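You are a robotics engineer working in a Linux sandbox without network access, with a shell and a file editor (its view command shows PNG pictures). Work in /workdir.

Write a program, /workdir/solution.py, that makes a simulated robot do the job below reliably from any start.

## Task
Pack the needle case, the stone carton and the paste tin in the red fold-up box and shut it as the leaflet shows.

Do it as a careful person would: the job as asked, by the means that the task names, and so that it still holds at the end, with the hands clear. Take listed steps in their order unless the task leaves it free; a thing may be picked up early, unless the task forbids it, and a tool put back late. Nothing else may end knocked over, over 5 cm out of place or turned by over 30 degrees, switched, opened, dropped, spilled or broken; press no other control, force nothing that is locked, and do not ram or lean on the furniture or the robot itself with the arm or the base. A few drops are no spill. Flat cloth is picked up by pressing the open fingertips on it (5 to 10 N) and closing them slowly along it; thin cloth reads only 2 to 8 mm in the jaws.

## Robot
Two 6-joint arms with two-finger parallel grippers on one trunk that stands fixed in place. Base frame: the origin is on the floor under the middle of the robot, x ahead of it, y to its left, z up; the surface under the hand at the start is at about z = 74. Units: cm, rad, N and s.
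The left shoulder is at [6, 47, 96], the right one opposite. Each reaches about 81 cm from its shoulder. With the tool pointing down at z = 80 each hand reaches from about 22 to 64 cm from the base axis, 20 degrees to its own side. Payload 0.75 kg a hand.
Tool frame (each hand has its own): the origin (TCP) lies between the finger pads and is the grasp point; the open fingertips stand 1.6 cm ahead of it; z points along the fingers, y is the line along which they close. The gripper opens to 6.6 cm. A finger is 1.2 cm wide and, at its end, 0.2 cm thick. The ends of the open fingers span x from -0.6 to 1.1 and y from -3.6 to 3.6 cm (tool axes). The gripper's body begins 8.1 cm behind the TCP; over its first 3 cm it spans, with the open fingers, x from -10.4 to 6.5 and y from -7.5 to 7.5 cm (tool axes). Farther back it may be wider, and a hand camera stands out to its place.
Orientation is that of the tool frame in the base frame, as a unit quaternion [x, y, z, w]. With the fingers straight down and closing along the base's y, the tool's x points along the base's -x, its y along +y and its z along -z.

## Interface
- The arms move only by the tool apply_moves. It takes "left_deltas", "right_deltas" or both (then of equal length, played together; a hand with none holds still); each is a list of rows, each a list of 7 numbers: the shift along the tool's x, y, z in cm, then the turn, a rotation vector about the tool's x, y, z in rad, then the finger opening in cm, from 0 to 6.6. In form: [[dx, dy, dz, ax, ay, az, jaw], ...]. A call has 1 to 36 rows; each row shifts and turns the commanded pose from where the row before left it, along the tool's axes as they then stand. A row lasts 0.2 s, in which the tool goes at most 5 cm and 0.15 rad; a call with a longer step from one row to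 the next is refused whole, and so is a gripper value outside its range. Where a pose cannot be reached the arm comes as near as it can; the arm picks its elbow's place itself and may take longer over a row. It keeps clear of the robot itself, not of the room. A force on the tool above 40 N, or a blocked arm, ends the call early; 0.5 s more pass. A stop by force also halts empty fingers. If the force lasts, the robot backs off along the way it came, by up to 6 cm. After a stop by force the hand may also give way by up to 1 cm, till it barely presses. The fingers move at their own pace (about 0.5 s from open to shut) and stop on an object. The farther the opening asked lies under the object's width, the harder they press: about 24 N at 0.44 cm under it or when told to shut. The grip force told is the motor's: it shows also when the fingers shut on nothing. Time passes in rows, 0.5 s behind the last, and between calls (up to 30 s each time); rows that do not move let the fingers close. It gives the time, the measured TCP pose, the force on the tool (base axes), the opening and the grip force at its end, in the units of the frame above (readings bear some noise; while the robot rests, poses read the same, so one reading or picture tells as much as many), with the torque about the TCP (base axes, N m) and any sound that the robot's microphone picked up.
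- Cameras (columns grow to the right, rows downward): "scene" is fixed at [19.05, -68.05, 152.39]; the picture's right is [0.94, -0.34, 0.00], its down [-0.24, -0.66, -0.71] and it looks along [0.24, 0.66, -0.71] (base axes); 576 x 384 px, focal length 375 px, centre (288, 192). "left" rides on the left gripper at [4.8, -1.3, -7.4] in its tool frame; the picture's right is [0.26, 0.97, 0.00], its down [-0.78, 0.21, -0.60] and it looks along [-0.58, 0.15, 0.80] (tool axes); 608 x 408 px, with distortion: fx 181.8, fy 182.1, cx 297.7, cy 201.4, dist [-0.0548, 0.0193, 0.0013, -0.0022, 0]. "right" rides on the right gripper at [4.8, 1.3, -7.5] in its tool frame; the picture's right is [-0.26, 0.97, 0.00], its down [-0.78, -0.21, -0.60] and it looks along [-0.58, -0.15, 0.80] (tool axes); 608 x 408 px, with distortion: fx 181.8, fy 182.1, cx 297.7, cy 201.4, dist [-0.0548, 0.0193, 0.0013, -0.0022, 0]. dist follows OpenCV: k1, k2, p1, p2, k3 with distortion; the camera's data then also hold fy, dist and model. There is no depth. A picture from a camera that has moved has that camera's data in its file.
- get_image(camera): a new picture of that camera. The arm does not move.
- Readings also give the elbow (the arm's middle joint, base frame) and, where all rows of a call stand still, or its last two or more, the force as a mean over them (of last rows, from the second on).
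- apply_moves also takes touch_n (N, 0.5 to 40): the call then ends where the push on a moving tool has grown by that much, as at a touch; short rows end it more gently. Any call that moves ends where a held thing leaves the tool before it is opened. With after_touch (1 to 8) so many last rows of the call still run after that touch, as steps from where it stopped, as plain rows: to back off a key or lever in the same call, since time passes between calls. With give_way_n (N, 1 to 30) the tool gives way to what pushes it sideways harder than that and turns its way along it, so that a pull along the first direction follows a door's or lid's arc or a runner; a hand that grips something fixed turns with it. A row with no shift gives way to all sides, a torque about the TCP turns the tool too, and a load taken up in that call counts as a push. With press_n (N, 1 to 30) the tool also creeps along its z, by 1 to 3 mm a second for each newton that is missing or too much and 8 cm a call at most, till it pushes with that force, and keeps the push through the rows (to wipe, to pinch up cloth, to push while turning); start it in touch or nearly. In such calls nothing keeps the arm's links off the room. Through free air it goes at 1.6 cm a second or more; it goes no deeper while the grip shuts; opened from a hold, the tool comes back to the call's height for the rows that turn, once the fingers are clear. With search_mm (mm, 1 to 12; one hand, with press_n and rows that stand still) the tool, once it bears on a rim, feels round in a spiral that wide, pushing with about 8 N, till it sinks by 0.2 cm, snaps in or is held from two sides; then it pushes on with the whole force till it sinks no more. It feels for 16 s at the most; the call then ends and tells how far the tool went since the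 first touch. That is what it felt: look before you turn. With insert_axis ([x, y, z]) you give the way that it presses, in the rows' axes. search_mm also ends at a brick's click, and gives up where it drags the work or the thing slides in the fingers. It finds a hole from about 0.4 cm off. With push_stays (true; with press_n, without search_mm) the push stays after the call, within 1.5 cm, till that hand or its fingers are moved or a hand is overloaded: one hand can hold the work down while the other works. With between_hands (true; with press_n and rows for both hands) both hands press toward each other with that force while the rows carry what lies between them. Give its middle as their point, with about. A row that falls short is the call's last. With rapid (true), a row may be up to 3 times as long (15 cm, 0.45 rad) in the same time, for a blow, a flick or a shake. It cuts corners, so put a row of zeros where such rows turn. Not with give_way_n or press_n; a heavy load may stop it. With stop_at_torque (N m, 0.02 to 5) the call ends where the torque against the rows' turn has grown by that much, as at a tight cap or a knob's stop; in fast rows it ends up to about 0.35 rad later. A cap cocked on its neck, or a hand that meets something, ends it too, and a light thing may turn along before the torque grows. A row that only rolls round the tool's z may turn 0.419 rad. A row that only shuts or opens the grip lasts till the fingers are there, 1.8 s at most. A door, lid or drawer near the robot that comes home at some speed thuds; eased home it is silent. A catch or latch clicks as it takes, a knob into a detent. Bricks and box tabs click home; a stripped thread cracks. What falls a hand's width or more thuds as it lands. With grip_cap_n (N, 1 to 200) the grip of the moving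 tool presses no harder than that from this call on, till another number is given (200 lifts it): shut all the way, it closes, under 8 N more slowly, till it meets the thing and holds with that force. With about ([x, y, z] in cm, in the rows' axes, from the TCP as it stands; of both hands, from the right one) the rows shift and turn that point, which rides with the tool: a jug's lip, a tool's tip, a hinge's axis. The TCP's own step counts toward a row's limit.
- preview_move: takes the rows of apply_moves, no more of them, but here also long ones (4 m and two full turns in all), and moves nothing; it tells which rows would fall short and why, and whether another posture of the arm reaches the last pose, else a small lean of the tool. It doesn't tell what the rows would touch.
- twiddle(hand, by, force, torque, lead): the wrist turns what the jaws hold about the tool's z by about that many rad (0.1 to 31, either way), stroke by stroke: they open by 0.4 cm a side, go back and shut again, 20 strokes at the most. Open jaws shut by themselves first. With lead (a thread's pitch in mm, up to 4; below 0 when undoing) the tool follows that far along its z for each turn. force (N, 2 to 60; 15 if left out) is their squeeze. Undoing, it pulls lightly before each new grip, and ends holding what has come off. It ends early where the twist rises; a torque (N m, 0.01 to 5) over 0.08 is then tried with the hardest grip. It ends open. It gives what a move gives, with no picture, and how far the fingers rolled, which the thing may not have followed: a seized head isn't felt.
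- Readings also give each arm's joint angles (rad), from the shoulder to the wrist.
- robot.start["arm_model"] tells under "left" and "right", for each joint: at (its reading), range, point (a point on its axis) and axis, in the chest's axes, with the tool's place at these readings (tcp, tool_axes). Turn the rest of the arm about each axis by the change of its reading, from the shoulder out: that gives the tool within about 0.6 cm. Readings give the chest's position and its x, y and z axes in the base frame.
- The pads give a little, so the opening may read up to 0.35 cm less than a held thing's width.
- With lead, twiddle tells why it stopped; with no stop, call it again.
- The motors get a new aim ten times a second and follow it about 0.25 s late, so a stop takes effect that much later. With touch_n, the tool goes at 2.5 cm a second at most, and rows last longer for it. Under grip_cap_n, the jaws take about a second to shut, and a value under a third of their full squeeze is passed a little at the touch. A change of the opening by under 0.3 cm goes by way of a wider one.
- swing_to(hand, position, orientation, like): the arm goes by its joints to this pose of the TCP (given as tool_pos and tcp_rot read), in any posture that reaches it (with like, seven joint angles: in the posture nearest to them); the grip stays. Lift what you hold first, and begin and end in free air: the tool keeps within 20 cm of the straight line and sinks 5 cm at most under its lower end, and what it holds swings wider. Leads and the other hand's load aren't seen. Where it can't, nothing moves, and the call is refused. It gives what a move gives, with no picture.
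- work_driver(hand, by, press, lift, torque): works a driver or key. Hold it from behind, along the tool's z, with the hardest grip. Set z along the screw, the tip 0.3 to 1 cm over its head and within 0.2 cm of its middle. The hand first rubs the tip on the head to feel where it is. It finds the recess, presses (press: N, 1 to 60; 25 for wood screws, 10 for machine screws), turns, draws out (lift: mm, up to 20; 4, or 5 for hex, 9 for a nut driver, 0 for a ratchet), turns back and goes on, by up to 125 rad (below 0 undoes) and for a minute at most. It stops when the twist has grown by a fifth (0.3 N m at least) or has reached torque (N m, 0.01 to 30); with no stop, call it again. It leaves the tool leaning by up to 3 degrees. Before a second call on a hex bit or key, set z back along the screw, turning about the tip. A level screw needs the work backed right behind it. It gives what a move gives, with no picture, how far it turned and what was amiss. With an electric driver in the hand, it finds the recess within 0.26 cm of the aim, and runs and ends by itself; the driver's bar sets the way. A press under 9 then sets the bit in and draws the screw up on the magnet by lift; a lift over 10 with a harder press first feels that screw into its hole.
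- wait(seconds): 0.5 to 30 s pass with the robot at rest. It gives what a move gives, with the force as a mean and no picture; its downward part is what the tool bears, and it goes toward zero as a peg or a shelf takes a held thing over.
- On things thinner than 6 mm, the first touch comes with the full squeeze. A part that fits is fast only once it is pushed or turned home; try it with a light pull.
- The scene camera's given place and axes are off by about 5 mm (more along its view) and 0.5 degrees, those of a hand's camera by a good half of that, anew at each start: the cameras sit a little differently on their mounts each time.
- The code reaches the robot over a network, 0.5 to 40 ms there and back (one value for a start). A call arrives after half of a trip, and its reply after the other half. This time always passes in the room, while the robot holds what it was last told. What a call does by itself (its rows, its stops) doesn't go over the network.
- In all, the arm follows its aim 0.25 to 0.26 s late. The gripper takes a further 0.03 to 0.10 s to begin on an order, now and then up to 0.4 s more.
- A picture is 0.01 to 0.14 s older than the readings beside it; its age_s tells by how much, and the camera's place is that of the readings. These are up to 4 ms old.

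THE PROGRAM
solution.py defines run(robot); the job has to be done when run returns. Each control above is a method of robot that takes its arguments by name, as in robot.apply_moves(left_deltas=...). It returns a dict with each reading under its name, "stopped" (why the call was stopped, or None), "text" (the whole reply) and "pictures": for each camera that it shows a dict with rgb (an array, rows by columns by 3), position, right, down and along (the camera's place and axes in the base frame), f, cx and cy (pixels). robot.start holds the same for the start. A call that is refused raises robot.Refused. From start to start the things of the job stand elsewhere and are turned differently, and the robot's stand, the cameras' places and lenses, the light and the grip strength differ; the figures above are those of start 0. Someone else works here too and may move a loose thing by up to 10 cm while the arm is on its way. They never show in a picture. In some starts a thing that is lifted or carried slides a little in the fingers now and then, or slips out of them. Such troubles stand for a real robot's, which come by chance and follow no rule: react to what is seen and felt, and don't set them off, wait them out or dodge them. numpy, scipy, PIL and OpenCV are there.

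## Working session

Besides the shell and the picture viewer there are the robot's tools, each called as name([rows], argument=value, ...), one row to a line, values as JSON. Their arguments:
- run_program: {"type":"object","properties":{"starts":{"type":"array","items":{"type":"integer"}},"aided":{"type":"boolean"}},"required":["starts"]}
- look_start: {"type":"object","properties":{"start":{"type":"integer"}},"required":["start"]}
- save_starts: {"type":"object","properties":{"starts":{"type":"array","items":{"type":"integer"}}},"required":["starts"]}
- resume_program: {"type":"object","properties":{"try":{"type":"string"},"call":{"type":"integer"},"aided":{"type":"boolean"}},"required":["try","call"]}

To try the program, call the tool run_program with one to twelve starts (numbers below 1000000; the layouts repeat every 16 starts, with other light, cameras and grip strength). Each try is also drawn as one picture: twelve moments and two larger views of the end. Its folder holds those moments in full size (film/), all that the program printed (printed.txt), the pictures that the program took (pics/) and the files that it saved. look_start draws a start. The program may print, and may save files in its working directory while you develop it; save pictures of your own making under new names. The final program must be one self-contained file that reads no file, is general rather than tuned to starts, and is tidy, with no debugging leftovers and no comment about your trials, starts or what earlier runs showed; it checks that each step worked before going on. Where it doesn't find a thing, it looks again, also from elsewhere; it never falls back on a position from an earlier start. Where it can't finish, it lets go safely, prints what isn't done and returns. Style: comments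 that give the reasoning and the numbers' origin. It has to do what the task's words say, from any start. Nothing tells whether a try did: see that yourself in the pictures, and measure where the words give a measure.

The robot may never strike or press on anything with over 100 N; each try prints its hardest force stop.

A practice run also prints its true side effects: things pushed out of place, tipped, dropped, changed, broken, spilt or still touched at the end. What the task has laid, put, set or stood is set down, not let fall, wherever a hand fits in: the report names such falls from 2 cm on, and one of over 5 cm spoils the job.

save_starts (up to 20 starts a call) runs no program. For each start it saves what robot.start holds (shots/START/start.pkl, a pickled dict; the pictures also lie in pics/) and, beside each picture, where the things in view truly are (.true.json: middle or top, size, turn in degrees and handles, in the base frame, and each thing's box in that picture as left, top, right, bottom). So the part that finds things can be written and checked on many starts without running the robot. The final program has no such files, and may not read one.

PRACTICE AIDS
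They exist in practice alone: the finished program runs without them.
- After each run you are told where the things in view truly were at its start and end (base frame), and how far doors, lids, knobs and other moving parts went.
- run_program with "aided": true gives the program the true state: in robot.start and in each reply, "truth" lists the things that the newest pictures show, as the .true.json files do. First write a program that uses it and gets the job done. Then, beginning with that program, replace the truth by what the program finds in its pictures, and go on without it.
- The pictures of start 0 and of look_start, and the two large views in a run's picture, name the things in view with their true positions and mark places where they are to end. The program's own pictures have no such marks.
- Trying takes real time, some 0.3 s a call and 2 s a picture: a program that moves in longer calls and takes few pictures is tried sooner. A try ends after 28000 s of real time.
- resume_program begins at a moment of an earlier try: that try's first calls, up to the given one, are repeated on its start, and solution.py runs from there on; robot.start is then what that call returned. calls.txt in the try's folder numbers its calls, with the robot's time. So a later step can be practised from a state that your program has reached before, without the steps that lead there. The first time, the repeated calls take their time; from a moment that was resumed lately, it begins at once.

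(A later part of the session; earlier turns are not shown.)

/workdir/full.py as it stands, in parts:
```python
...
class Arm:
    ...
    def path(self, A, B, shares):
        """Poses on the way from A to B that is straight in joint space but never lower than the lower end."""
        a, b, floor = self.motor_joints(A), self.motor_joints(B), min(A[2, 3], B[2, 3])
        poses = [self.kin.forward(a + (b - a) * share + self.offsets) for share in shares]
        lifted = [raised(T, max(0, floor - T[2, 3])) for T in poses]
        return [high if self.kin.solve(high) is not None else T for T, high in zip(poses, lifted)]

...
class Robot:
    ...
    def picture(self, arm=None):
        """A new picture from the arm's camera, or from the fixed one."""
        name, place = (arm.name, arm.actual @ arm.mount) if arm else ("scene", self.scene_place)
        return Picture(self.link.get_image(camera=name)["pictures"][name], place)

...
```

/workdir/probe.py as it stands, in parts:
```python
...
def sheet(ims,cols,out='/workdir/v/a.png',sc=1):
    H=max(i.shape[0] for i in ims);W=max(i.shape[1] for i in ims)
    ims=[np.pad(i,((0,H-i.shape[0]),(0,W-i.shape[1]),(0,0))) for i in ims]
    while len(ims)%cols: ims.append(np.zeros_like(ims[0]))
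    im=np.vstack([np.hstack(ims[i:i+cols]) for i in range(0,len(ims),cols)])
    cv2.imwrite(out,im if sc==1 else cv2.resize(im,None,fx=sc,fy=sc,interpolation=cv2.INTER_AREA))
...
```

run_program(starts=[208,209,210,211,212,213,214,215])

```text
start 208: the program ran to its end; ended at 898 s after 381 calls; force stops 0; side effects: none; picture: runs/087_start208/film.png
truly, at the start (base frame, cm): needle case middle [61.8, 35.8, 74.9], turned -69.0 degrees; red fold-up box inside top [47.6, -3.3, 74.3], turned -172.0 degrees; stone carton middle [32.8, -36.1, 75.0], turned 52.0 degrees; paste tin middle [38.5, 33.5, 75.0], turned -27.0 degrees; red fold-up box middle [47.5, -3.1, 74.1], turned -172.0 degrees; red fold-up box right back ear middle [37.6, -15.6, 74.1], turned to 0.0 degrees (shut 90.0, open 0.0); red fold-up box inner wall middle [45.3, 13.2, 74.1], turned to 0.0 degrees (shut 90.0, open 0.0); red fold-up box right side middle [36.1, -4.7, 74.1], turned to 0.0 degrees (shut 90.0, open 0.0); red fold-up box wall top middle [45.6, 10.5, 74.1], turned to -0.0 degrees (shut 90.0, open 0.0); red fold-up box right lid wing middle [40.1, -26.3, 74.1], turned to 0.0 degrees (shut 90.0, open 0.0); red fold-up box front wall middle [46.0, 7.8, 74.1], turned to -0.0 degrees (shut 90.0, open 0.0); red fold-up box back wall middle [49.1, -14.1, 74.1], turned to -0.0 degrees (shut 90.0, open 0.0); red fold-up box right front ear middle [34.5, 6.4, 74.1], turned to -0.0 degrees (shut 90.0, open 0.0); red fold-up box left front ear middle [57.4, 9.6, 74.1], turned to -0.0 degrees (shut 90.0, open 0.0); red fold-up box lid middle [50.5, -24.6, 74.1], turned to 0.0 degrees (shut 90.0, open 0.0); red fold-up box left back ear middle [60.5, -12.5, 74.1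], turned to 0.0 degrees (shut 90.0, open 0.0)
truly, at the end (base frame, cm): red fold-up box wall top middle [38.9, 11.8, 79.0], turned to 87.2 degrees (shut 90.0, open 0.0); red fold-up box front wall middle [38.9, 12.1, 76.6], turned to 89.4 degrees (shut 90.0, open 0.0); red fold-up box inner wall middle [38.9, 11.4, 76.6], turned to 91.9 degrees (shut 90.0, open 0.0); red fold-up box lid flap middle [38.9, 11.0, 76.5], turned to 85.8 degrees (shut 90.0, open 0.0); red fold-up box lid middle [38.7, 2.7, 78.7], turned to 94.0 degrees (shut 90.0, open 0.0); red fold-up box back wall middle [38.5, -5.3, 76.6], turned to 87.6 degrees (shut 90.0, open 0.0); red fold-up box right side middle [29.5, 3.6, 76.6], turned to 89.5 degrees (shut 90.0, open 0.0); red fold-up box right lid wing middle [30.0, 3.2, 76.9], turned to 88.9 degrees (shut 90.0, open 0.0); red fold-up box left side middle [47.9, 3.2, 76.6], turned to 89.5 degrees (shut 90.0, open 0.0)
truly, parts that move: red fold-up box right back ear turns from 90 (shut) to 0 (open) degrees: 0 at the start, -67.6 to 155.3 on the way, 89.6 at the end; red fold-up box inner wall turns from 90 (shut) to 0 (open) degrees: 0 at the start, 0 to 123 on the way, 91.9 at the end; red fold-up box right side turns from 90 (shut) to 0 (open) degrees: 0 at the start, 0 to 157.5 on the way, 89.5 at the end; red fold-up box wall top turns from 90 (shut) to 0 (open) degrees: -0 at the start, -0 to 89.3 on the way, 87.2 at the end; red fold-up box right lid wing turns from 90 (shut) to 0 (open) degrees: 0 at the start, 0 to 150 on the way, 88.9 at the end; red fold-up box front wall turns from 90 (shut) to 0 (open) degrees: -0 at the start, -7.2 to 90.5 on the way, 89.4 at the end; red fold-up box back wall turns from 90 (shut) to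 0 (open) degrees: -0 at the start, -1.4 to 90.6 on the way, 87.6 at the end; red fold-up box right front ear turns from 90 (shut) to 0 (open) degrees: -0 at the start, -67.6 to 137.9 on the way, 89.6 at the end
The three things are packed and the box is shut.

start 209: the program ran to its end; ended at 914 s after 397 calls; force stops 1, the hardest at 40 N; side effects: none; picture: runs/087_start209/film.png
truly, at the start (base frame, cm): needle case middle [48.2, 27.7, 74.9], turned 79.0 degrees; red fold-up box inside top [28.0, 4.1, 74.3], turned 174.0 degrees; stone carton middle [31.1, -41.3, 75.0], turned 70.0 degrees; paste tin middle [29.6, 30.1, 75.0], turned -50.0 degrees; red fold-up box middle [28.0, 4.3, 74.1], turned 174.0 degrees; red fold-up box inner wall middle [29.8, 20.7, 74.1], turned to 0.0 degrees (shut 90.0, open 0.0); red fold-up box wall top middle [29.5, 18.0, 74.1], turned to -0.0 degrees (shut 90.0, open 0.0); red fold-up box left back ear middle [38.3, -7.9, 74.1], turned to 0.0 degrees (shut 90.0, open 0.0); red fold-up box left lid wing middle [36.1, -18.7, 74.1], turned to 0.0 degrees (shut 90.0, open 0.0); red fold-up box back wall middle [26.8, -6.8, 74.1], turned to -0.0 degrees (shut 90.0, open 0.0); red fold-up box front wall middle [29.2, 15.3, 74.1], turned to -0.0 degrees (shut 90.0, open 0.0); red fold-up box left front ear middle [40.7, 14.2, 74.1], turned to -0.0 degrees (shut 90.0, open 0.0); red fold-up box lid middle [25.7, -17.2, 74.1], turned to 0.0 degrees (shut 90.0, open 0.0); red fold-up box left side middle [39.5, 3.0, 74.1], turned to 0.0 degrees (shut 90.0, open 0.0); red fold-up box right front ear middle [17.7, 16.7, 74.1], turned to -0.0 degrees (shut 90.0, open 0.0); red fold-up box lid flap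 middle [24.6, -27.3, 74.1], turned to 0.0 degrees (shut 90.0, open 0.0)
truly, at the end (base frame, cm): red fold-up box wall top middle [37.4, 11.7, 79.0], turned to 78.8 degrees (shut 90.0, open 0.0); red fold-up box front wall middle [37.4, 12.0, 76.6], turned to 89.5 degrees (shut 90.0, open 0.0); red fold-up box inner wall middle [37.4, 11.3, 76.7], turned to 100.1 degrees (shut 90.0, open 0.0); red fold-up box lid flap middle [37.4, 10.9, 76.7], turned to 86.7 degrees (shut 90.0, open 0.0); red fold-up box back wall middle [38.4, -5.4, 76.6], turned to 87.9 degrees (shut 90.0, open 0.0); red fold-up box lid middle [37.9, 2.7, 78.8], turned to 93.2 degrees (shut 90.0, open 0.0); red fold-up box right side middle [28.7, 2.8, 76.6], turned to 89.4 degrees (shut 90.0, open 0.0); red fold-up box right lid wing middle [29.2, 2.5, 76.9], turned to 89.3 degrees (shut 90.0, open 0.0); red fold-up box left side middle [47.0, 3.9, 76.6], turned to 89.4 degrees (shut 90.0, open 0.0)
truly, parts that move: red fold-up box inner wall turns from 90 (shut) to 0 (open) degrees: 0 at the start, 0 to 123.9 on the way, 100.1 at the end; red fold-up box wall top turns from 90 (shut) to 0 (open) degrees: -0 at the start, -0 to 81.5 on the way, 78.8 at the end; red fold-up box left back ear turns from 90 (shut) to 0 (open) degrees: 0 at the start, -29.6 to 157.3 on the way, 90.2 at the end; red fold-up box left lid wing turns from 90 (shut) to 0 (open) degrees: 0 at the start, 0 to 147.8 on the way, 87.9 at the end; red fold-up box back wall turns from 90 (shut) to 0 (open) degrees: -0 at the start, -1.6 to 90.6 on the way, 87.9 at the end; red fold-up box front wall turns from 90 (shut) to 0 (open) degrees: -0 at the start, -6.1 to 90.6 on the way, 89.5 at the end; red fold-up box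 left front ear turns from 90 (shut) to 0 (open) degrees: -0 at the start, -29.6 to 136.3 on the way, 89.6 at the end; red fold-up box lid turns from 90 (shut) to 0 (open) degrees: 0 at the start, -5 to 93.2 on the way, 93.2 at the end
The three things are packed and the box is shut.

start 210: the program ran to its end; ended at 945 s after 401 calls; force stops 0; side effects: none; picture: runs/087_start210/film.png
truly, at the start (base frame, cm): needle case middle [50.5, 40.1, 74.9], turned 136.0 degrees; red fold-up box inside top [39.8, 12.9, 74.3], turned 171.0 degrees; stone carton middle [33.6, -40.3, 75.0], turned 153.0 degrees; paste tin middle [38.2, 39.7, 75.0], turned -34.0 degrees; red fold-up box middle [39.8, 13.0, 74.1], turned 171.0 degrees; red fold-up box inner wall middle [42.5, 29.3, 74.1], turned to 0.0 degrees (shut 90.0, open 0.0); red fold-up box wall top middle [42.1, 26.7, 74.1], turned to -0.0 degrees (shut 90.0, open 0.0); red fold-up box front wall middle [41.6, 24.0, 74.1], turned to -0.0 degrees (shut 90.0, open 0.0); red fold-up box left front ear middle [53.0, 22.3, 74.1], turned to -0.0 degrees (shut 90.0, open 0.0); red fold-up box right lid wing middle [25.8, -6.9, 74.1], turned to 0.0 degrees (shut 90.0, open 0.0); red fold-up box right front ear middle [30.2, 26.0, 74.1], turned to -0.0 degrees (shut 90.0, open 0.0); red fold-up box right back ear middle [26.6, 4.1, 74.1], turned to 0.0 degrees (shut 90.0, open 0.0); red fold-up box lid middle [36.3, -8.3, 74.1], turned to 0.0 degrees (shut 90.0, open 0.0); red fold-up box back wall middle [38.0, 2.1, 74.1], turned to -0.0 degrees (shut 90.0, open 0.0); red fold-up box lid flap middle [34.6, -18.3, 74.1], turned to 0.0 degrees (shut 90.0, open 0.0); red fold-up box left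 side middle [51.2, 11.2, 74.1], turned to 0.0 degrees (shut 90.0, open 0.0)
truly, at the end (base frame, cm): red fold-up box wall top middle [39.7, 12.5, 79.0], turned to 86.0 degrees (shut 90.0, open 0.0); red fold-up box front wall middle [39.7, 12.8, 76.6], turned to 89.4 degrees (shut 90.0, open 0.0); red fold-up box inner wall middle [39.7, 12.1, 76.6], turned to 93.1 degrees (shut 90.0, open 0.0); red fold-up box lid flap middle [39.7, 11.7, 76.4], turned to 85.2 degrees (shut 90.0, open 0.0); red fold-up box lid middle [39.2, 3.5, 78.7], turned to 94.5 degrees (shut 90.0, open 0.0); red fold-up box right side middle [30.1, 4.7, 76.6], turned to 89.6 degrees (shut 90.0, open 0.0); red fold-up box back wall middle [38.7, -4.6, 76.6], turned to 87.5 degrees (shut 90.0, open 0.0); red fold-up box left side middle [48.4, 3.6, 76.6], turned to 89.6 degrees (shut 90.0, open 0.0)
truly, parts that move: red fold-up box inner wall turns from 90 (shut) to 0 (open) degrees: 0 at the start, 0 to 123.8 on the way, 93.1 at the end; red fold-up box wall top turns from 90 (shut) to 0 (open) degrees: -0 at the start, -0 to 90.1 on the way, 86 at the end; red fold-up box front wall turns from 90 (shut) to 0 (open) degrees: -0 at the start, -9.5 to 90.5 on the way, 89.4 at the end; red fold-up box left front ear turns from 90 (shut) to 0 (open) degrees: -0 at the start, -39.6 to 130.1 on the way, 89.6 at the end; red fold-up box right lid wing turns from 90 (shut) to 0 (open) degrees: 0 at the start, -0.1 to 150.8 on the way, 89.4 at the end; red fold-up box right front ear turns from 90 (shut) to 0 (open) degrees: -0 at the start, -70.3 to 132.8 on the way, 89.6 at the end; red fold-up box right back ear turns from 90 (shut) to 0 (open) degrees: 0 at the start, -70.3 to 156.1 on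 the way, 89.5 at the end; red fold-up box lid turns from 90 (shut) to 0 (open) degrees: 0 at the start, -3.3 to 94.5 on the way, 94.5 at the end
Trying again: the paste tin is not in the jaws
Trying again: the stone carton is not in the jaws
The three things are packed and the box is shut.

start 211: the program ran to its end; ended at 995 s after 427 calls; force stops 0; side effects: none; picture: runs/087_start211/film.png
truly, at the start (base frame, cm): needle case middle [58.2, 40.7, 74.9], turned 146.0 degrees; red fold-up box inside top [40.6, 18.0, 74.3], turned -155.0 degrees; stone carton middle [61.3, -28.6, 75.0], turned 70.0 degrees; paste tin middle [27.8, 49.3, 75.0], turned -165.0 degrees; red fold-up box middle [40.6, 18.1, 74.1], turned -155.0 degrees; red fold-up box right back ear middle [34.8, 3.2, 74.1], turned to 0.0 degrees (shut 90.0, open 0.0); red fold-up box right side middle [30.1, 13.2, 74.1], turned to 0.0 degrees (shut 90.0, open 0.0); red fold-up box right lid wing middle [40.4, -6.2, 74.1], turned to 0.0 degrees (shut 90.0, open 0.0); red fold-up box inner wall middle [33.5, 33.0, 74.1], turned to 0.0 degrees (shut 90.0, open 0.0); red fold-up box wall top middle [34.7, 30.6, 74.1], turned to -0.0 degrees (shut 90.0, open 0.0); red fold-up box front wall middle [35.8, 28.1, 74.1], turned to -0.0 degrees (shut 90.0, open 0.0); red fold-up box back wall middle [45.3, 8.1, 74.1], turned to -0.0 degrees (shut 90.0, open 0.0); red fold-up box left front ear middle [46.2, 33.2, 74.1], turned to -0.0 degrees (shut 90.0, open 0.0); red fold-up box right front ear middle [25.3, 23.3, 74.1], turned to -0.0 degrees (shut 90.0, open 0.0); red fold-up box lid middle [49.8, -1.4, 74.1], turned to 0.0 degrees (shut 90.0, open 0.0); red fold-up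 box left side middle [51.0, 23.0, 74.1], turned to 0.0 degrees (shut 90.0, open 0.0)
truly, at the end (base frame, cm): red fold-up box wall top middle [38.4, 11.7, 79.0], turned to 85.1 degrees (shut 90.0, open 0.0); red fold-up box front wall middle [38.4, 12.1, 76.6], turned to 89.4 degrees (shut 90.0, open 0.0); red fold-up box inner wall middle [38.4, 11.3, 76.6], turned to 94.0 degrees (shut 90.0, open 0.0); red fold-up box lid flap middle [38.4, 10.9, 76.5], turned to 85.6 degrees (shut 90.0, open 0.0); red fold-up box back wall middle [37.6, -5.4, 76.6], turned to 87.5 degrees (shut 90.0, open 0.0); red fold-up box lid middle [38.0, 2.7, 78.7], turned to 94.1 degrees (shut 90.0, open 0.0); red fold-up box right side middle [28.9, 3.8, 76.6], turned to 89.5 degrees (shut 90.0, open 0.0); red fold-up box left side middle [47.2, 2.9, 76.6], turned to 89.5 degrees (shut 90.0, open 0.0)
truly, parts that move: red fold-up box right back ear turns from 90 (shut) to 0 (open) degrees: 0 at the start, -53.1 to 158.8 on the way, 89.4 at the end; red fold-up box right side turns from 90 (shut) to 0 (open) degrees: 0 at the start, 0 to 153.1 on the way, 89.5 at the end; red fold-up box right lid wing turns from 90 (shut) to 0 (open) degrees: 0 at the start, 0 to 150.1 on the way, 89 at the end; red fold-up box inner wall turns from 90 (shut) to 0 (open) degrees: 0 at the start, 0 to 128.2 on the way, 94 at the end; red fold-up box wall top turns from 90 (shut) to 0 (open) degrees: -0 at the start, -0 to 91.7 on the way, 85.1 at the end; red fold-up box front wall turns from 90 (shut) to 0 (open) degrees: -0 at the start, -6 to 90.5 on the way, 89.4 at the end; red fold-up box back wall turns from 90 (shut) to 0 (open) degrees: -0 at the start, -0.8 to 90.6 on the way, 87.5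 at the end; red fold-up box left front ear turns from 90 (shut) to 0 (open) degrees: -0 at the start, -35.6 to 131.9 on the way, 89.6 at the end
Trying again: a hand met something on its way
Trying again: the needle case is not in the jaws
The three things are packed and the box is shut.

start 212: the program ran to its end; ended at 931 s after 389 calls; force stops 0; side effects: none; picture: runs/087_start212/film.png
truly, at the start (base frame, cm): needle case middle [50.1, 46.8, 74.9], turned 2.0 degrees; red fold-up box inside top [42.5, 5.2, 74.3], turned 146.0 degrees; stone carton middle [42.6, -25.7, 75.0], turned -170.0 degrees; paste tin middle [31.7, 26.8, 75.0], turned -32.0 degrees; red fold-up box middle [42.6, 5.4, 74.1], turned 146.0 degrees; red fold-up box back wall middle [36.4, -3.8, 74.1], turned to -0.0 degrees (shut 90.0, open 0.0); red fold-up box lid middle [30.5, -12.6, 74.1], turned to 0.0 degrees (shut 90.0, open 0.0); red fold-up box left back ear middle [46.0, -10.2, 74.1], turned to 0.0 degrees (shut 90.0, open 0.0); red fold-up box right back ear middle [26.9, 2.7, 74.1], turned to 0.0 degrees (shut 90.0, open 0.0); red fold-up box left lid wing middle [39.1, -18.7, 74.1], turned to 0.0 degrees (shut 90.0, open 0.0); red fold-up box right lid wing middle [21.6, -6.9, 74.1], turned to 0.0 degrees (shut 90.0, open 0.0); red fold-up box right front ear middle [39.3, 21.1, 74.1], turned to -0.0 degrees (shut 90.0, open 0.0); red fold-up box left side middle [52.2, -1.1, 74.1], turned to 0.0 degrees (shut 90.0, open 0.0); red fold-up box right side middle [33.0, 11.8, 74.1], turned to 0.0 degrees (shut 90.0, open 0.0); red fold-up box lid flap middle [24.8, -20.9, 74.1], turned to 0.0 degrees (shut 90.0, open 0.0); red fold-up box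 inner wall middle [51.8, 19.0, 74.1], turned to 0.0 degrees (shut 90.0, open 0.0)
truly, at the end (base frame, cm): red fold-up box wall top middle [39.3, 12.9, 79.0], turned to 85.0 degrees (shut 90.0, open 0.0); red fold-up box front wall middle [39.3, 13.2, 76.6], turned to 89.4 degrees (shut 90.0, open 0.0); red fold-up box inner wall middle [39.3, 12.5, 76.6], turned to 94.1 degrees (shut 90.0, open 0.0); red fold-up box lid middle [38.9, 3.8, 78.6], turned to 94.4 degrees (shut 90.0, open 0.0); red fold-up box back wall middle [38.7, -4.2, 76.6], turned to 87.9 degrees (shut 90.0, open 0.0); red fold-up box right side middle [29.8, 4.8, 76.6], turned to 89.6 degrees (shut 90.0, open 0.0); red fold-up box right lid wing middle [30.2, 4.4, 76.7], turned to 89.6 degrees (shut 90.0, open 0.0); red fold-up box left side middle [48.1, 4.2, 76.6], turned to 89.6 degrees (shut 90.0, open 0.0)
truly, parts that move: red fold-up box back wall turns from 90 (shut) to 0 (open) degrees: -0 at the start, -1.7 to 90.6 on the way, 87.9 at the end; red fold-up box lid turns from 90 (shut) to 0 (open) degrees: 0 at the start, -5.3 to 94.5 on the way, 94.4 at the end; red fold-up box left back ear turns from 90 (shut) to 0 (open) degrees: 0 at the start, -28.6 to 157.2 on the way, 89.8 at the end; red fold-up box right back ear turns from 90 (shut) to 0 (open) degrees: 0 at the start, -58.3 to 155.8 on the way, 89.8 at the end; red fold-up box left lid wing turns from 90 (shut) to 0 (open) degrees: 0 at the start, 0 to 150.3 on the way, 89.1 at the end; red fold-up box right lid wing turns from 90 (shut) to 0 (open) degrees: 0 at the start, 0 to 150.7 on the way, 89.6 at the end; red fold-up box right front ear turns from 90 (shut) to 0 (open) degrees: -0 at the start, -58.3 to 130.2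 on the way, 89.6 at the end; red fold-up box left side turns from 90 (shut) to 0 (open) degrees: 0 at the start, -0.1 to 147 on the way, 89.6 at the end
The three things are packed and the box is shut.

start 213: the program ran to its end; ended at 937 s after 395 calls; force stops 0; side effects: none; picture: runs/087_start213/film.png
truly, at the start (base frame, cm): needle case middle [39.3, 44.4, 74.9], turned 49.0 degrees; red fold-up box inside top [39.6, -0.2, 74.3], turned 165.0 degrees; stone carton middle [56.5, -36.6, 75.0], turned -174.0 degrees; paste tin middle [29.0, 23.5, 75.0], turned -41.0 degrees; red fold-up box middle [39.7, 0.0, 74.1], turned 165.0 degrees; red fold-up box right back ear middle [25.7, -7.8, 74.1], turned to 0.0 degrees (shut 90.0, open 0.0); red fold-up box back wall middle [36.9, -10.7, 74.1], turned to -0.0 degrees (shut 90.0, open 0.0); red fold-up box right lid wing middle [23.9, -18.6, 74.1], turned to 0.0 degrees (shut 90.0, open 0.0); red fold-up box right side middle [28.5, 2.9, 74.1], turned to 0.0 degrees (shut 90.0, open 0.0); red fold-up box right front ear middle [31.3, 13.8, 74.1], turned to -0.0 degrees (shut 90.0, open 0.0); red fold-up box inner wall middle [43.8, 16.0, 74.1], turned to 0.0 degrees (shut 90.0, open 0.0); red fold-up box wall top middle [43.1, 13.3, 74.1], turned to -0.0 degrees (shut 90.0, open 0.0); red fold-up box lid middle [34.2, -21.0, 74.1], turned to 0.0 degrees (shut 90.0, open 0.0); red fold-up box front wall middle [42.4, 10.7, 74.1], turned to -0.0 degrees (shut 90.0, open 0.0); red fold-up box left back ear middle [48.1, -13.6, 74.1], turned to 0.0 degrees (shut 90.0, open 0.0); red fold-up box lid flap middle [31.7, -30.7, 74.1], turned to 0.0 degrees (shut 90.0, open 0.0)
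truly, at the end (base frame, cm): red fold-up box inside top [38.3, 3.9, 74.3], turned 176.0 degrees; red fold-up box wall top middle [38.8, 12.4, 79.0], turned to 83.5 degrees (shut 90.0, open 0.0); red fold-up box front wall middle [38.8, 12.7, 76.6], turned to 89.4 degrees (shut 90.0, open 0.0); red fold-up box inner wall middle [38.8, 12.0, 76.7], turned to 95.6 degrees (shut 90.0, open 0.0); red fold-up box lid flap middle [38.7, 11.6, 76.5], turned to 85.7 degrees (shut 90.0, open 0.0); red fold-up box back wall middle [37.7, -4.7, 76.6], turned to 87.8 degrees (shut 90.0, open 0.0); red fold-up box lid middle [38.2, 3.4, 78.7], turned to 94.0 degrees (shut 90.0, open 0.0); red fold-up box right side middle [29.1, 4.6, 76.6], turned to 89.5 degrees (shut 90.0, open 0.0); red fold-up box right lid wing middle [29.5, 4.2, 76.8], turned to 88.9 degrees (shut 90.0, open 0.0); red fold-up box left side middle [47.4, 3.5, 76.6], turned to 89.5 degrees (shut 90.0, open 0.0)
truly, parts that move: red fold-up box right back ear turns from 90 (shut) to 0 (open) degrees: 0 at the start, -76.5 to 158.3 on the way, 90 at the end; red fold-up box back wall turns from 90 (shut) to 0 (open) degrees: -0 at the start, -1.1 to 90.7 on the way, 87.8 at the end; red fold-up box right lid wing turns from 90 (shut) to 0 (open) degrees: 0 at the start, 0 to 149.8 on the way, 88.9 at the end; red fold-up box right side turns from 90 (shut) to 0 (open) degrees: 0 at the start, 0 to 160.2 on the way, 89.5 at the end; red fold-up box right front ear turns from 90 (shut) to 0 (open) degrees: -0 at the start, -76.6 to 129.5 on the way, 89.6 at the end; red fold-up box inner wall turns from 90 (shut) to 0 (open) degrees: 0 at the start, 0 to 124.3 on the way, 95.6 at the end; red fold-up box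 wall top turns from 90 (shut) to 0 (open) degrees: -0 at the start, -0.1 to 87.1 on the way, 83.5 at the end; red fold-up box lid turns from 90 (shut) to 0 (open) degrees: 0 at the start, -3.8 to 94 on the way, 94 at the end
The three things are packed and the box is shut.

start 214: the program ran to its end; ended at 900 s after 386 calls; force stops 0; side effects: none; picture: runs/087_start214/film.png
truly, at the start (base frame, cm): needle case middle [48.3, 40.8, 74.9], turned -31.0 degrees; red fold-up box inside top [43.1, 3.5, 74.3], turned -168.0 degrees; stone carton middle [46.3, -38.0, 75.0], turned 141.0 degrees; paste tin middle [36.6, 36.3, 75.0], turned -40.0 degrees; red fold-up box middle [43.1, 3.7, 74.1], turned -168.0 degrees; red fold-up box right back ear middle [34.0, -9.4, 74.1], turned to 0.0 degrees (shut 90.0, open 0.0); red fold-up box right side middle [31.8, 1.4, 74.1], turned to 0.0 degrees (shut 90.0, open 0.0); red fold-up box back wall middle [45.3, -7.2, 74.1], turned to -0.0 degrees (shut 90.0, open 0.0); red fold-up box right lid wing middle [37.2, -19.9, 74.1], turned to 0.0 degrees (shut 90.0, open 0.0); red fold-up box inner wall middle [39.8, 19.9, 74.1], turned to 0.0 degrees (shut 90.0, open 0.0); red fold-up box wall top middle [40.3, 17.2, 74.1], turned to -0.0 degrees (shut 90.0, open 0.0); red fold-up box lid middle [47.5, -17.5, 74.1], turned to 0.0 degrees (shut 90.0, open 0.0); red fold-up box front wall middle [40.9, 14.5, 74.1], turned to -0.0 degrees (shut 90.0, open 0.0); red fold-up box right front ear middle [29.5, 12.4, 74.1], turned to -0.0 degrees (shut 90.0, open 0.0); red fold-up box left front ear middle [52.1, 17.0, 74.1], turned to -0.0 degrees (shut 90.0, open 0.0); red fold-up box left back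 ear middle [56.6, -4.8, 74.1], turned to 0.0 degrees (shut 90.0, open 0.0)
truly, at the end (base frame, cm): red fold-up box middle [38.8, 3.9, 74.1], turned 179.0 degrees; red fold-up box wall top middle [38.9, 12.3, 79.0], turned to 85.5 degrees (shut 90.0, open 0.0); red fold-up box front wall middle [38.9, 12.6, 76.6], turned to 89.4 degrees (shut 90.0, open 0.0); red fold-up box inner wall middle [38.9, 11.9, 76.6], turned to 93.6 degrees (shut 90.0, open 0.0); red fold-up box lid flap middle [38.8, 11.4, 76.5], turned to 85.5 degrees (shut 90.0, open 0.0); red fold-up box back wall middle [38.7, -4.8, 76.6], turned to 87.5 degrees (shut 90.0, open 0.0); red fold-up box lid middle [38.8, 3.2, 78.7], turned to 94.2 degrees (shut 90.0, open 0.0); red fold-up box right side middle [29.6, 4.0, 76.6], turned to 89.6 degrees (shut 90.0, open 0.0); red fold-up box right lid wing middle [30.0, 3.6, 76.8], turned to 88.8 degrees (shut 90.0, open 0.0); red fold-up box left side middle [47.9, 3.8, 76.6], turned to 89.6 degrees (shut 90.0, open 0.0)
truly, parts that move: red fold-up box right back ear turns from 90 (shut) to 0 (open) degrees: 0 at the start, -73.9 to 155.4 on the way, 90.1 at the end; red fold-up box right side turns from 90 (shut) to 0 (open) degrees: 0 at the start, 0 to 159.4 on the way, 89.6 at the end; red fold-up box back wall turns from 90 (shut) to 0 (open) degrees: -0 at the start, -1.7 to 90.6 on the way, 87.5 at the end; red fold-up box right lid wing turns from 90 (shut) to 0 (open) degrees: 0 at the start, -0.1 to 149.9 on the way, 88.8 at the end; red fold-up box inner wall turns from 90 (shut) to 0 (open) degrees: 0 at the start, 0 to 129.9 on the way, 93.6 at the end; red fold-up box wall top turns from 90 (shut) to 0 (open) degrees: -0 at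 the start, -0 to 89.8 on the way, 85.5 at the end; red fold-up box lid turns from 90 (shut) to 0 (open) degrees: 0 at the start, -5.4 to 94.3 on the way, 94.2 at the end; red fold-up box front wall turns from 90 (shut) to 0 (open) degrees: -0 at the start, -9.1 to 90.6 on the way, 89.4 at the end
The three things are packed and the box is shut.

start 215: the program ran to its end; ended at 956 s after 404 calls; force stops 0; side effects: none; picture: runs/087_start215/film.png
truly, at the start (base frame, cm): needle case middle [55.8, 36.1, 74.9], turned 55.0 degrees; red fold-up box inside top [42.3, 5.7, 74.3], turned -168.0 degrees; stone carton middle [49.1, -45.3, 75.0], turned 44.0 degrees; paste tin middle [41.7, 33.9, 75.0], turned -173.0 degrees; red fold-up box middle [42.2, 5.9, 74.1], turned -168.0 degrees; red fold-up box right back ear middle [33.3, -7.4, 74.1], turned to 0.0 degrees (shut 90.0, open 0.0); red fold-up box right side middle [30.9, 3.4, 74.1], turned to 0.0 degrees (shut 90.0, open 0.0); red fold-up box right lid wing middle [36.7, -17.8, 74.1], turned to 0.0 degrees (shut 90.0, open 0.0); red fold-up box back wall middle [44.6, -4.9, 74.1], turned to -0.0 degrees (shut 90.0, open 0.0); red fold-up box lid middle [46.9, -15.2, 74.1], turned to 0.0 degrees (shut 90.0, open 0.0); red fold-up box right front ear middle [28.5, 14.4, 74.1], turned to -0.0 degrees (shut 90.0, open 0.0); red fold-up box inner wall middle [38.7, 22.0, 74.1], turned to 0.0 degrees (shut 90.0, open 0.0); red fold-up box wall top middle [39.2, 19.4, 74.1], turned to -0.0 degrees (shut 90.0, open 0.0); red fold-up box front wall middle [39.8, 16.7, 74.1], turned to -0.0 degrees (shut 90.0, open 0.0); red fold-up box lid flap middle [49.1, -25.1, 74.1], turned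 to 0.0 degrees (shut 90.0, open 0.0); red fold-up box left front ear middle [51.1, 19.4, 74.1], turned to -0.0 degrees (shut 90.0, open 0.0)
truly, at the end (base frame, cm): red fold-up box wall top middle [39.3, 12.5, 79.0], turned to 87.9 degrees (shut 90.0, open 0.0); red fold-up box front wall middle [39.3, 12.8, 76.6], turned to 89.4 degrees (shut 90.0, open 0.0); red fold-up box inner wall middle [39.3, 12.1, 76.6], turned to 91.2 degrees (shut 90.0, open 0.0); red fold-up box lid flap middle [39.3, 11.6, 76.4], turned to 85.2 degrees (shut 90.0, open 0.0); red fold-up box lid middle [39.3, 3.4, 78.7], turned to 94.5 degrees (shut 90.0, open 0.0); red fold-up box back wall middle [39.3, -4.7, 76.6], turned to 87.5 degrees (shut 90.0, open 0.0); red fold-up box right side middle [30.1, 4.1, 76.6], turned to 89.8 degrees (shut 90.0, open 0.0); red fold-up box right lid wing middle [30.6, 3.7, 76.8], turned to 89.4 degrees (shut 90.0, open 0.0); red fold-up box left side middle [48.4, 4.1, 76.6], turned to 89.6 degrees (shut 90.0, open 0.0)
truly, parts that move: red fold-up box right back ear turns from 90 (shut) to 0 (open) degrees: 0 at the start, -64.5 to 155.4 on the way, 89.4 at the end; red fold-up box right side turns from 90 (shut) to 0 (open) degrees: 0 at the start, 0 to 156.6 on the way, 89.8 at the end; red fold-up box right lid wing turns from 90 (shut) to 0 (open) degrees: 0 at the start, 0 to 150.4 on the way, 89.4 at the end; red fold-up box back wall turns from 90 (shut) to 0 (open) degrees: -0 at the start, -1.7 to 90.6 on the way, 87.5 at the end; red fold-up box lid turns from 90 (shut) to 0 (open) degrees: 0 at the start, -4.1 to 94.7 on the way, 94.5 at the end; red fold-up box right front ear turns from 90 (shut) to 0 (open) degrees: -0 at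 the start, -64.6 to 129.6 on the way, 89.6 at the end; red fold-up box inner wall turns from 90 (shut) to 0 (open) degrees: 0 at the start, 0 to 124 on the way, 91.2 at the end; red fold-up box wall top turns from 90 (shut) to 0 (open) degrees: -0 at the start, -0 to 91.7 on the way, 87.9 at the end
The three things are packed and the box is shut.
```

```bash
cd /workdir; cat > ends.py <<'E'
"""python3 ends.py 087 : for each try, the last hand picture of the packed tray and the end."""
import sys,glob,cv2,probe,os,numpy as np
ims=[]
for R in sorted(glob.glob('runs/%s_start*'%sys.argv[1])):
    if len(sys.argv)>2 and R.split('start')[1] not in sys.argv[2:]: continue
    sc=sorted(glob.glob(R+'/pics/*_scene.png'))
    a=cv2.imread(sc[-1])[120:330,200:440]
    film=sorted(glob.glob(R+'/film/*.png'))
    b=cv2.imread(film[-1])[120:330,220:460]
    for i in (a,b):
        i=cv2.resize(i,None,fx=1.5,fy=1.5,interpolation=cv2.INTER_CUBIC); cv2.putText(i,R.split('start')[1],(5,20),0,.7,(0,160,0),2); ims.append(i)
probe.sheet(ims,4)
E
python3 ends.py 087; cat src/6_items.py | sed -n '120,211p'
```

```text
    places = [start] + between([start, end], steps)
    corners = [np.abs((item.outline_at(p) - box.at(0, 10)[:2]) @ box.frame[:2, :2]) for p in places]
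    near = [box.angles["side+"] > 30 and (c.min(axis=0) < (14, 24)).all() for c in corners]
    high = max(OVER_WALLS, box.end_height(BACK_ROW) + 1.4)
    return [raised(lying(*p) @ grasp, high if any(near[max(k - 1, 0):k + 2]) else OVER_THINGS)
            for k, p in enumerate(places)]


def plan_grasp(robot, box, item, others, target):
    """The most upright grasp with which one arm gets it to `target`: arm, start, end, tilt and lean; or None."""
    choices = []
    for arm in robot.arms:
        for swing in range(0, 360, 30 if item.round else 180):
            start = item.place + vec(0, 0, swing)
            fingers = carry(lying(*start), [(0, s * (item.opening / 2 + 0.5), 0) for s in (1, -1)])[:, :2]
            room = min(-cv2.pointPolygonTest(other.outline_at(other.place).astype(np.float32), tuple(finger), True)
                       for other in others for finger in fingers)
            cost = (20 * max(0, 1.5 - room) + 2 * gap(arm.goal, lying(*start) @ item.grasp(0))[1]
                    + np.linalg.norm(start[:2] - arm.kin.shoulder[:2]))
            for half_turns in (0, 1, -1):
                roll = wrapped(target[2] - start[2], 180) + 180 * half_turns
                # Tilted by more than 12 degrees the wrong way, the bracket behind the gripper would meet the walls.
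                choices += [(cost + 0.02 * abs(roll) + 0.5 * abs(tilt) + 1.5 * abs(lean),
                             arm, start, vec(*target[:2], start[2] + roll), tilt, lean)
                            for tilt in (0, 10, -10, 19, 28) for lean in (0, 7, -7, 14, -14)]
    for _, arm, start, end, tilt, lean in sorted(choices, key=lambda choice: choice[0]):
        T = lying(*start) @ item.grasp(tilt, lean)
        if (arm.reaches(T, raised(T, 10), lying(*end) @ item.grasp(tilt, lean)) and arm.has_room(T)
                and arm.reaches(*carrying_way(item, box, start, end, item.grasp(tilt, lean)))):
            return arm, start, end, tilt, lean
    return None


def rise(robot, arm, height):
    if arm.goal[2, 3] < TABLE_Z + height:
        robot.move(arm, raised(arm.goal, TABLE_Z + height - arm.goal[2, 3]), speed=12)


def move_item(robot, box, item, others, target):
    """Pick it up, set it down at `target` (x, y, yaw) and see where it has come to lie."""
    # It may be moved while the hand is on its way, so the hand goes down only once it is seen to have stayed.
    height, arm = 10, None
    for _ in range(8):
        if arm and height == 10:
            rise(robot, arm, 12)
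        plan = plan_grasp(robot, box, item, others, target)
        if not plan:
            raise Stuck(f"no hand reaches the {item.name}")
        arm, start, end, tilt, lean = plan
        arm.jaw, goals = OPEN, {arm: raised(lying(*start) @ item.grasp(tilt, lean), height)}
        robot.travel({**goals, robot.other(arm): robot.other(arm).parked()})
        misfit = item.see([robot.picture(arm)])
        if misfit == np.inf:
            rise(robot, arm, 12)
            find_item(robot, item)
        shift = item.apart(item.place, start) + misfit
        if height < 10 and shift < 1.2:
            break
        height = 3.5 if shift < 3 else 10
    else:
        raise Stuck(f"the {item.name} does not show clearly enough to be grasped")
    start = vec(*item.place[:2], start[2] + (0 if item.round else wrapped(item.place[2] - start[2], 180)))
    T = lying(*start) @ item.grasp(tilt, lean)
    robot.move(arm, (raised(T, 2), item.opening), T, (T, 0.0), T, T, speed=6)

    def check_hold():
        # The pads give by up to 0.35 cm.
        if not -0.7 < arm.width - item.size[1] < 0.5:
            raise Stuck(f"the {item.name} is not in the jaws")

    check_hold()
    # Between the pads it rights itself to the hand's lean, so the lean is taken out on the way.
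    grasp = raised(item.grasp(tilt), arm.actual[2, 3] - (lying(*start) @ item.grasp(tilt))[2, 3])
    way, upright = (carrying_way(item, box, start, end, g) for g in (item.grasp(tilt, lean), grasp))
    way = [blend(A, B, k / (len(way) - 1)) for k, (A, B) in enumerate(zip(way, upright))]
    robot.move(arm, raised(T, 0.8), *way, speed=10, go_on=False)
    check_hold()
    # It may have slid in the fingers.
    height = way[-1][2, 3] - (lying(*end) @ grasp)[2, 3]
    sag = arm.actual[2, 3] - way[-1][2, 3]
    held = item.measure(robot.picture(arm), height + sag)
    dev.say("   held", held, end, sag)  # dev
    if held and held[2] < 0.4 and item.apart(held[0], end) < 3:
        yaw = end[2] + (0 if item.round else wrapped(held[0][2] - end[2], 180))
        grasp = inverse(raised(lying(*held[0][:2], yaw), height + sag)) @ arm.actual
    T = raised(lying(*end) @ grasp, CARD * (height > OVER_THINGS + 1))
    robot.move(arm, raised(T, height - CARD), raised(T, 0.2), speed=6, go_on=False)
    robot.lower_to(arm, T, 0.2)
    T = arm.goal
    robot.move(arm, (T, min(OPEN, item.size[1] + 0.9)), T, T, raised(T, 3), raised(T, 6), (raised(T, 9), OPEN))
    if item.see([robot.picture(arm)]) > 1:
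        find_item(robot, item)
```

View /workdir/v/a.png

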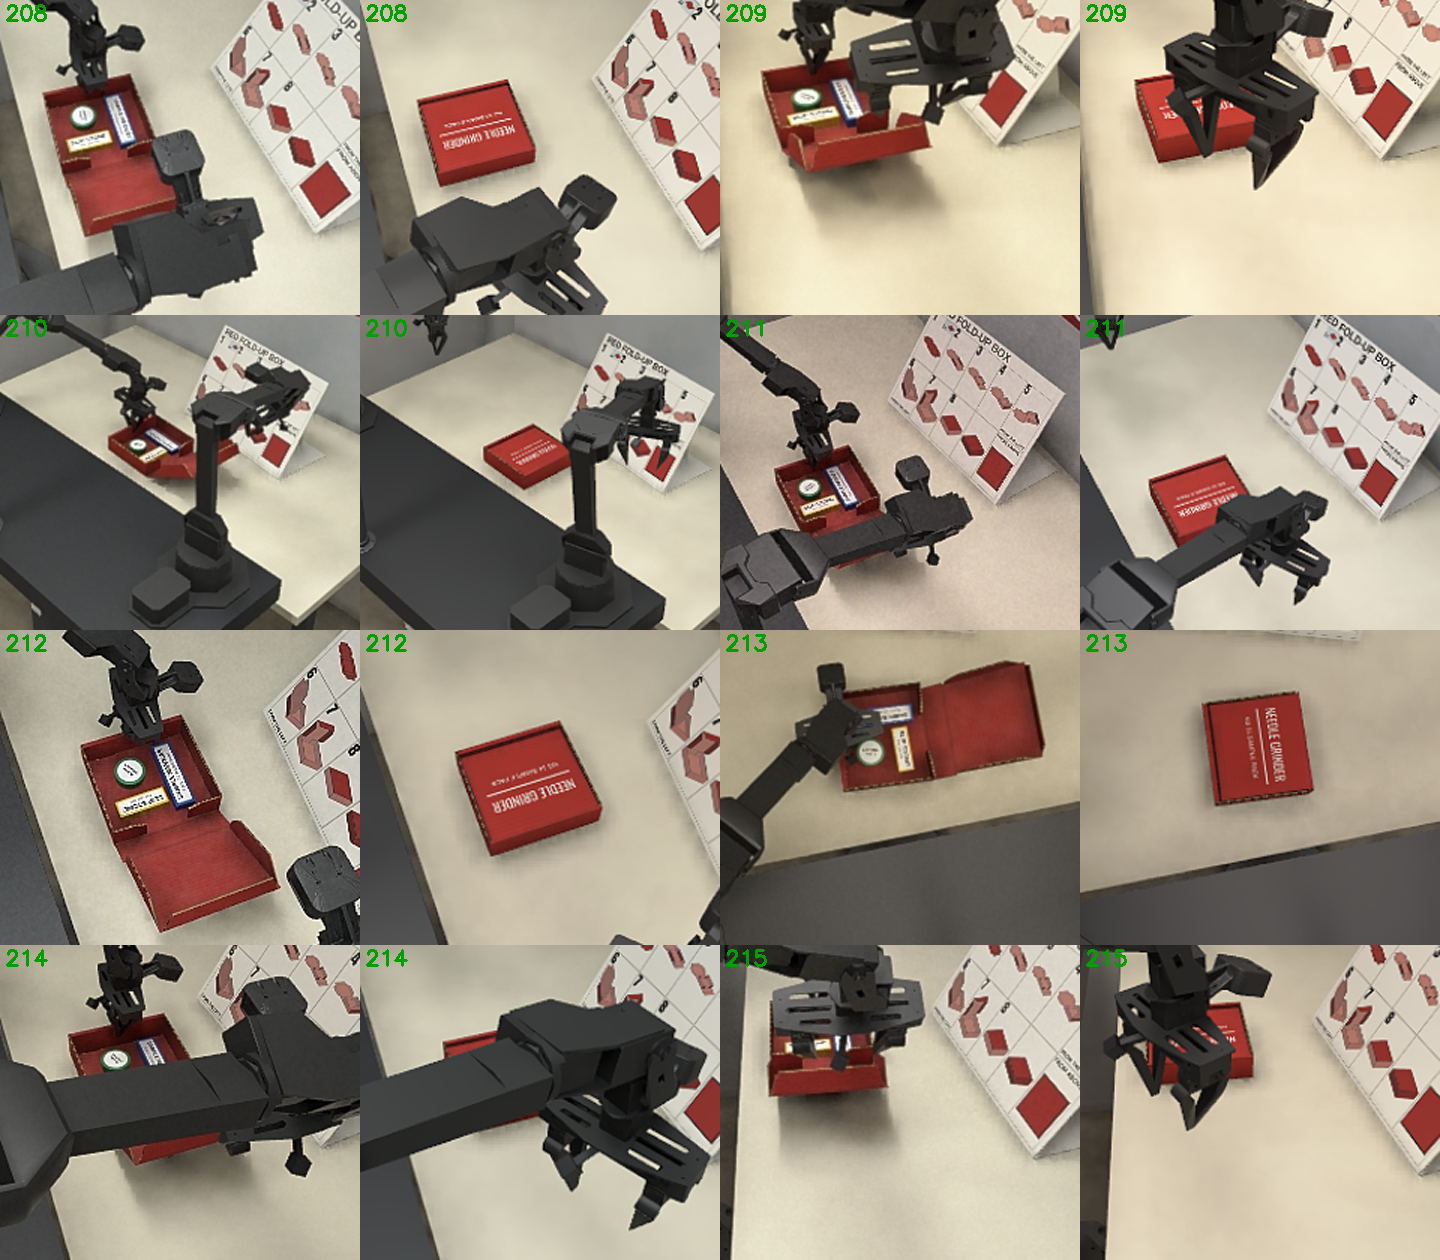

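```bash
cd /workdir; cat > ends.py <<'E'
"""python3 ends.py 087 [starts] : for each try, the hand picture of the packed tray before the back wall, and the last hand picture."""
import sys,glob,cv2,probe,os,numpy as np
ims=[]
for R in sorted(glob.glob('runs/%s_start*'%sys.argv[1])):
    if len(sys.argv)>2 and R.split('start')[1] not in sys.argv[2:]: continue
    P=sorted(glob.glob(R+'/pics/*.png')); hand=[p for p in P if 'scene' not in p]
    sc=[p for p in P if 'scene' in p]
    # the last four scene pictures follow back wall, two wings and flap; the two hand pictures before those show the packed tray
    k=[i for i,p in enumerate(P) if p==sc[-4]][0]
    pair=[p for p in P[:k] if 'scene' not in p][-3:-1]
    def green(p):
        h=cv2.cvtColor(cv2.imread(p),cv2.COLOR_BGR2HSV); return ((h[...,0]>45)&(h[...,0]<90)&(h[...,1]>100)&(h[...,2]>40)).sum()
    for p in (max(pair,key=green),hand[-2]):
        i=cv2.imread(p)[::-1,::-1][90:408,124:484].copy(); cv2.putText(i,R.split('start')[1]+' '+os.path.basename(p)[:3],(5,20),0,.7,(0,200,0),2); ims.append(i)
probe.sheet(ims,4)
E
python3 ends.py 087; awk '{d=$2-p; p=$2; print $0, d}' runs/087_start209/calls.txt | head -3; cat runs/087_start209/printed.txt; ls runs/087_start209 runs/087_start209/film
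```

```text
1 1.4 s swing_to 1.4
2 3.0 s swing_to 1.6
3 3.1 s get_image 0.1
The three things are packed and the box is shut.
runs/087_start209:
calls.txt
film
film.png
pics
printed.txt
solution.py

runs/087_start209/film:
00_0s.png
01_39s.png
02_83s.png
03_103s.png
04_154s.png
05_227s.png
06_333s.png
07_473s.png
08_656s.png
09_746s.png
10_828s.png
11_914s.png
```

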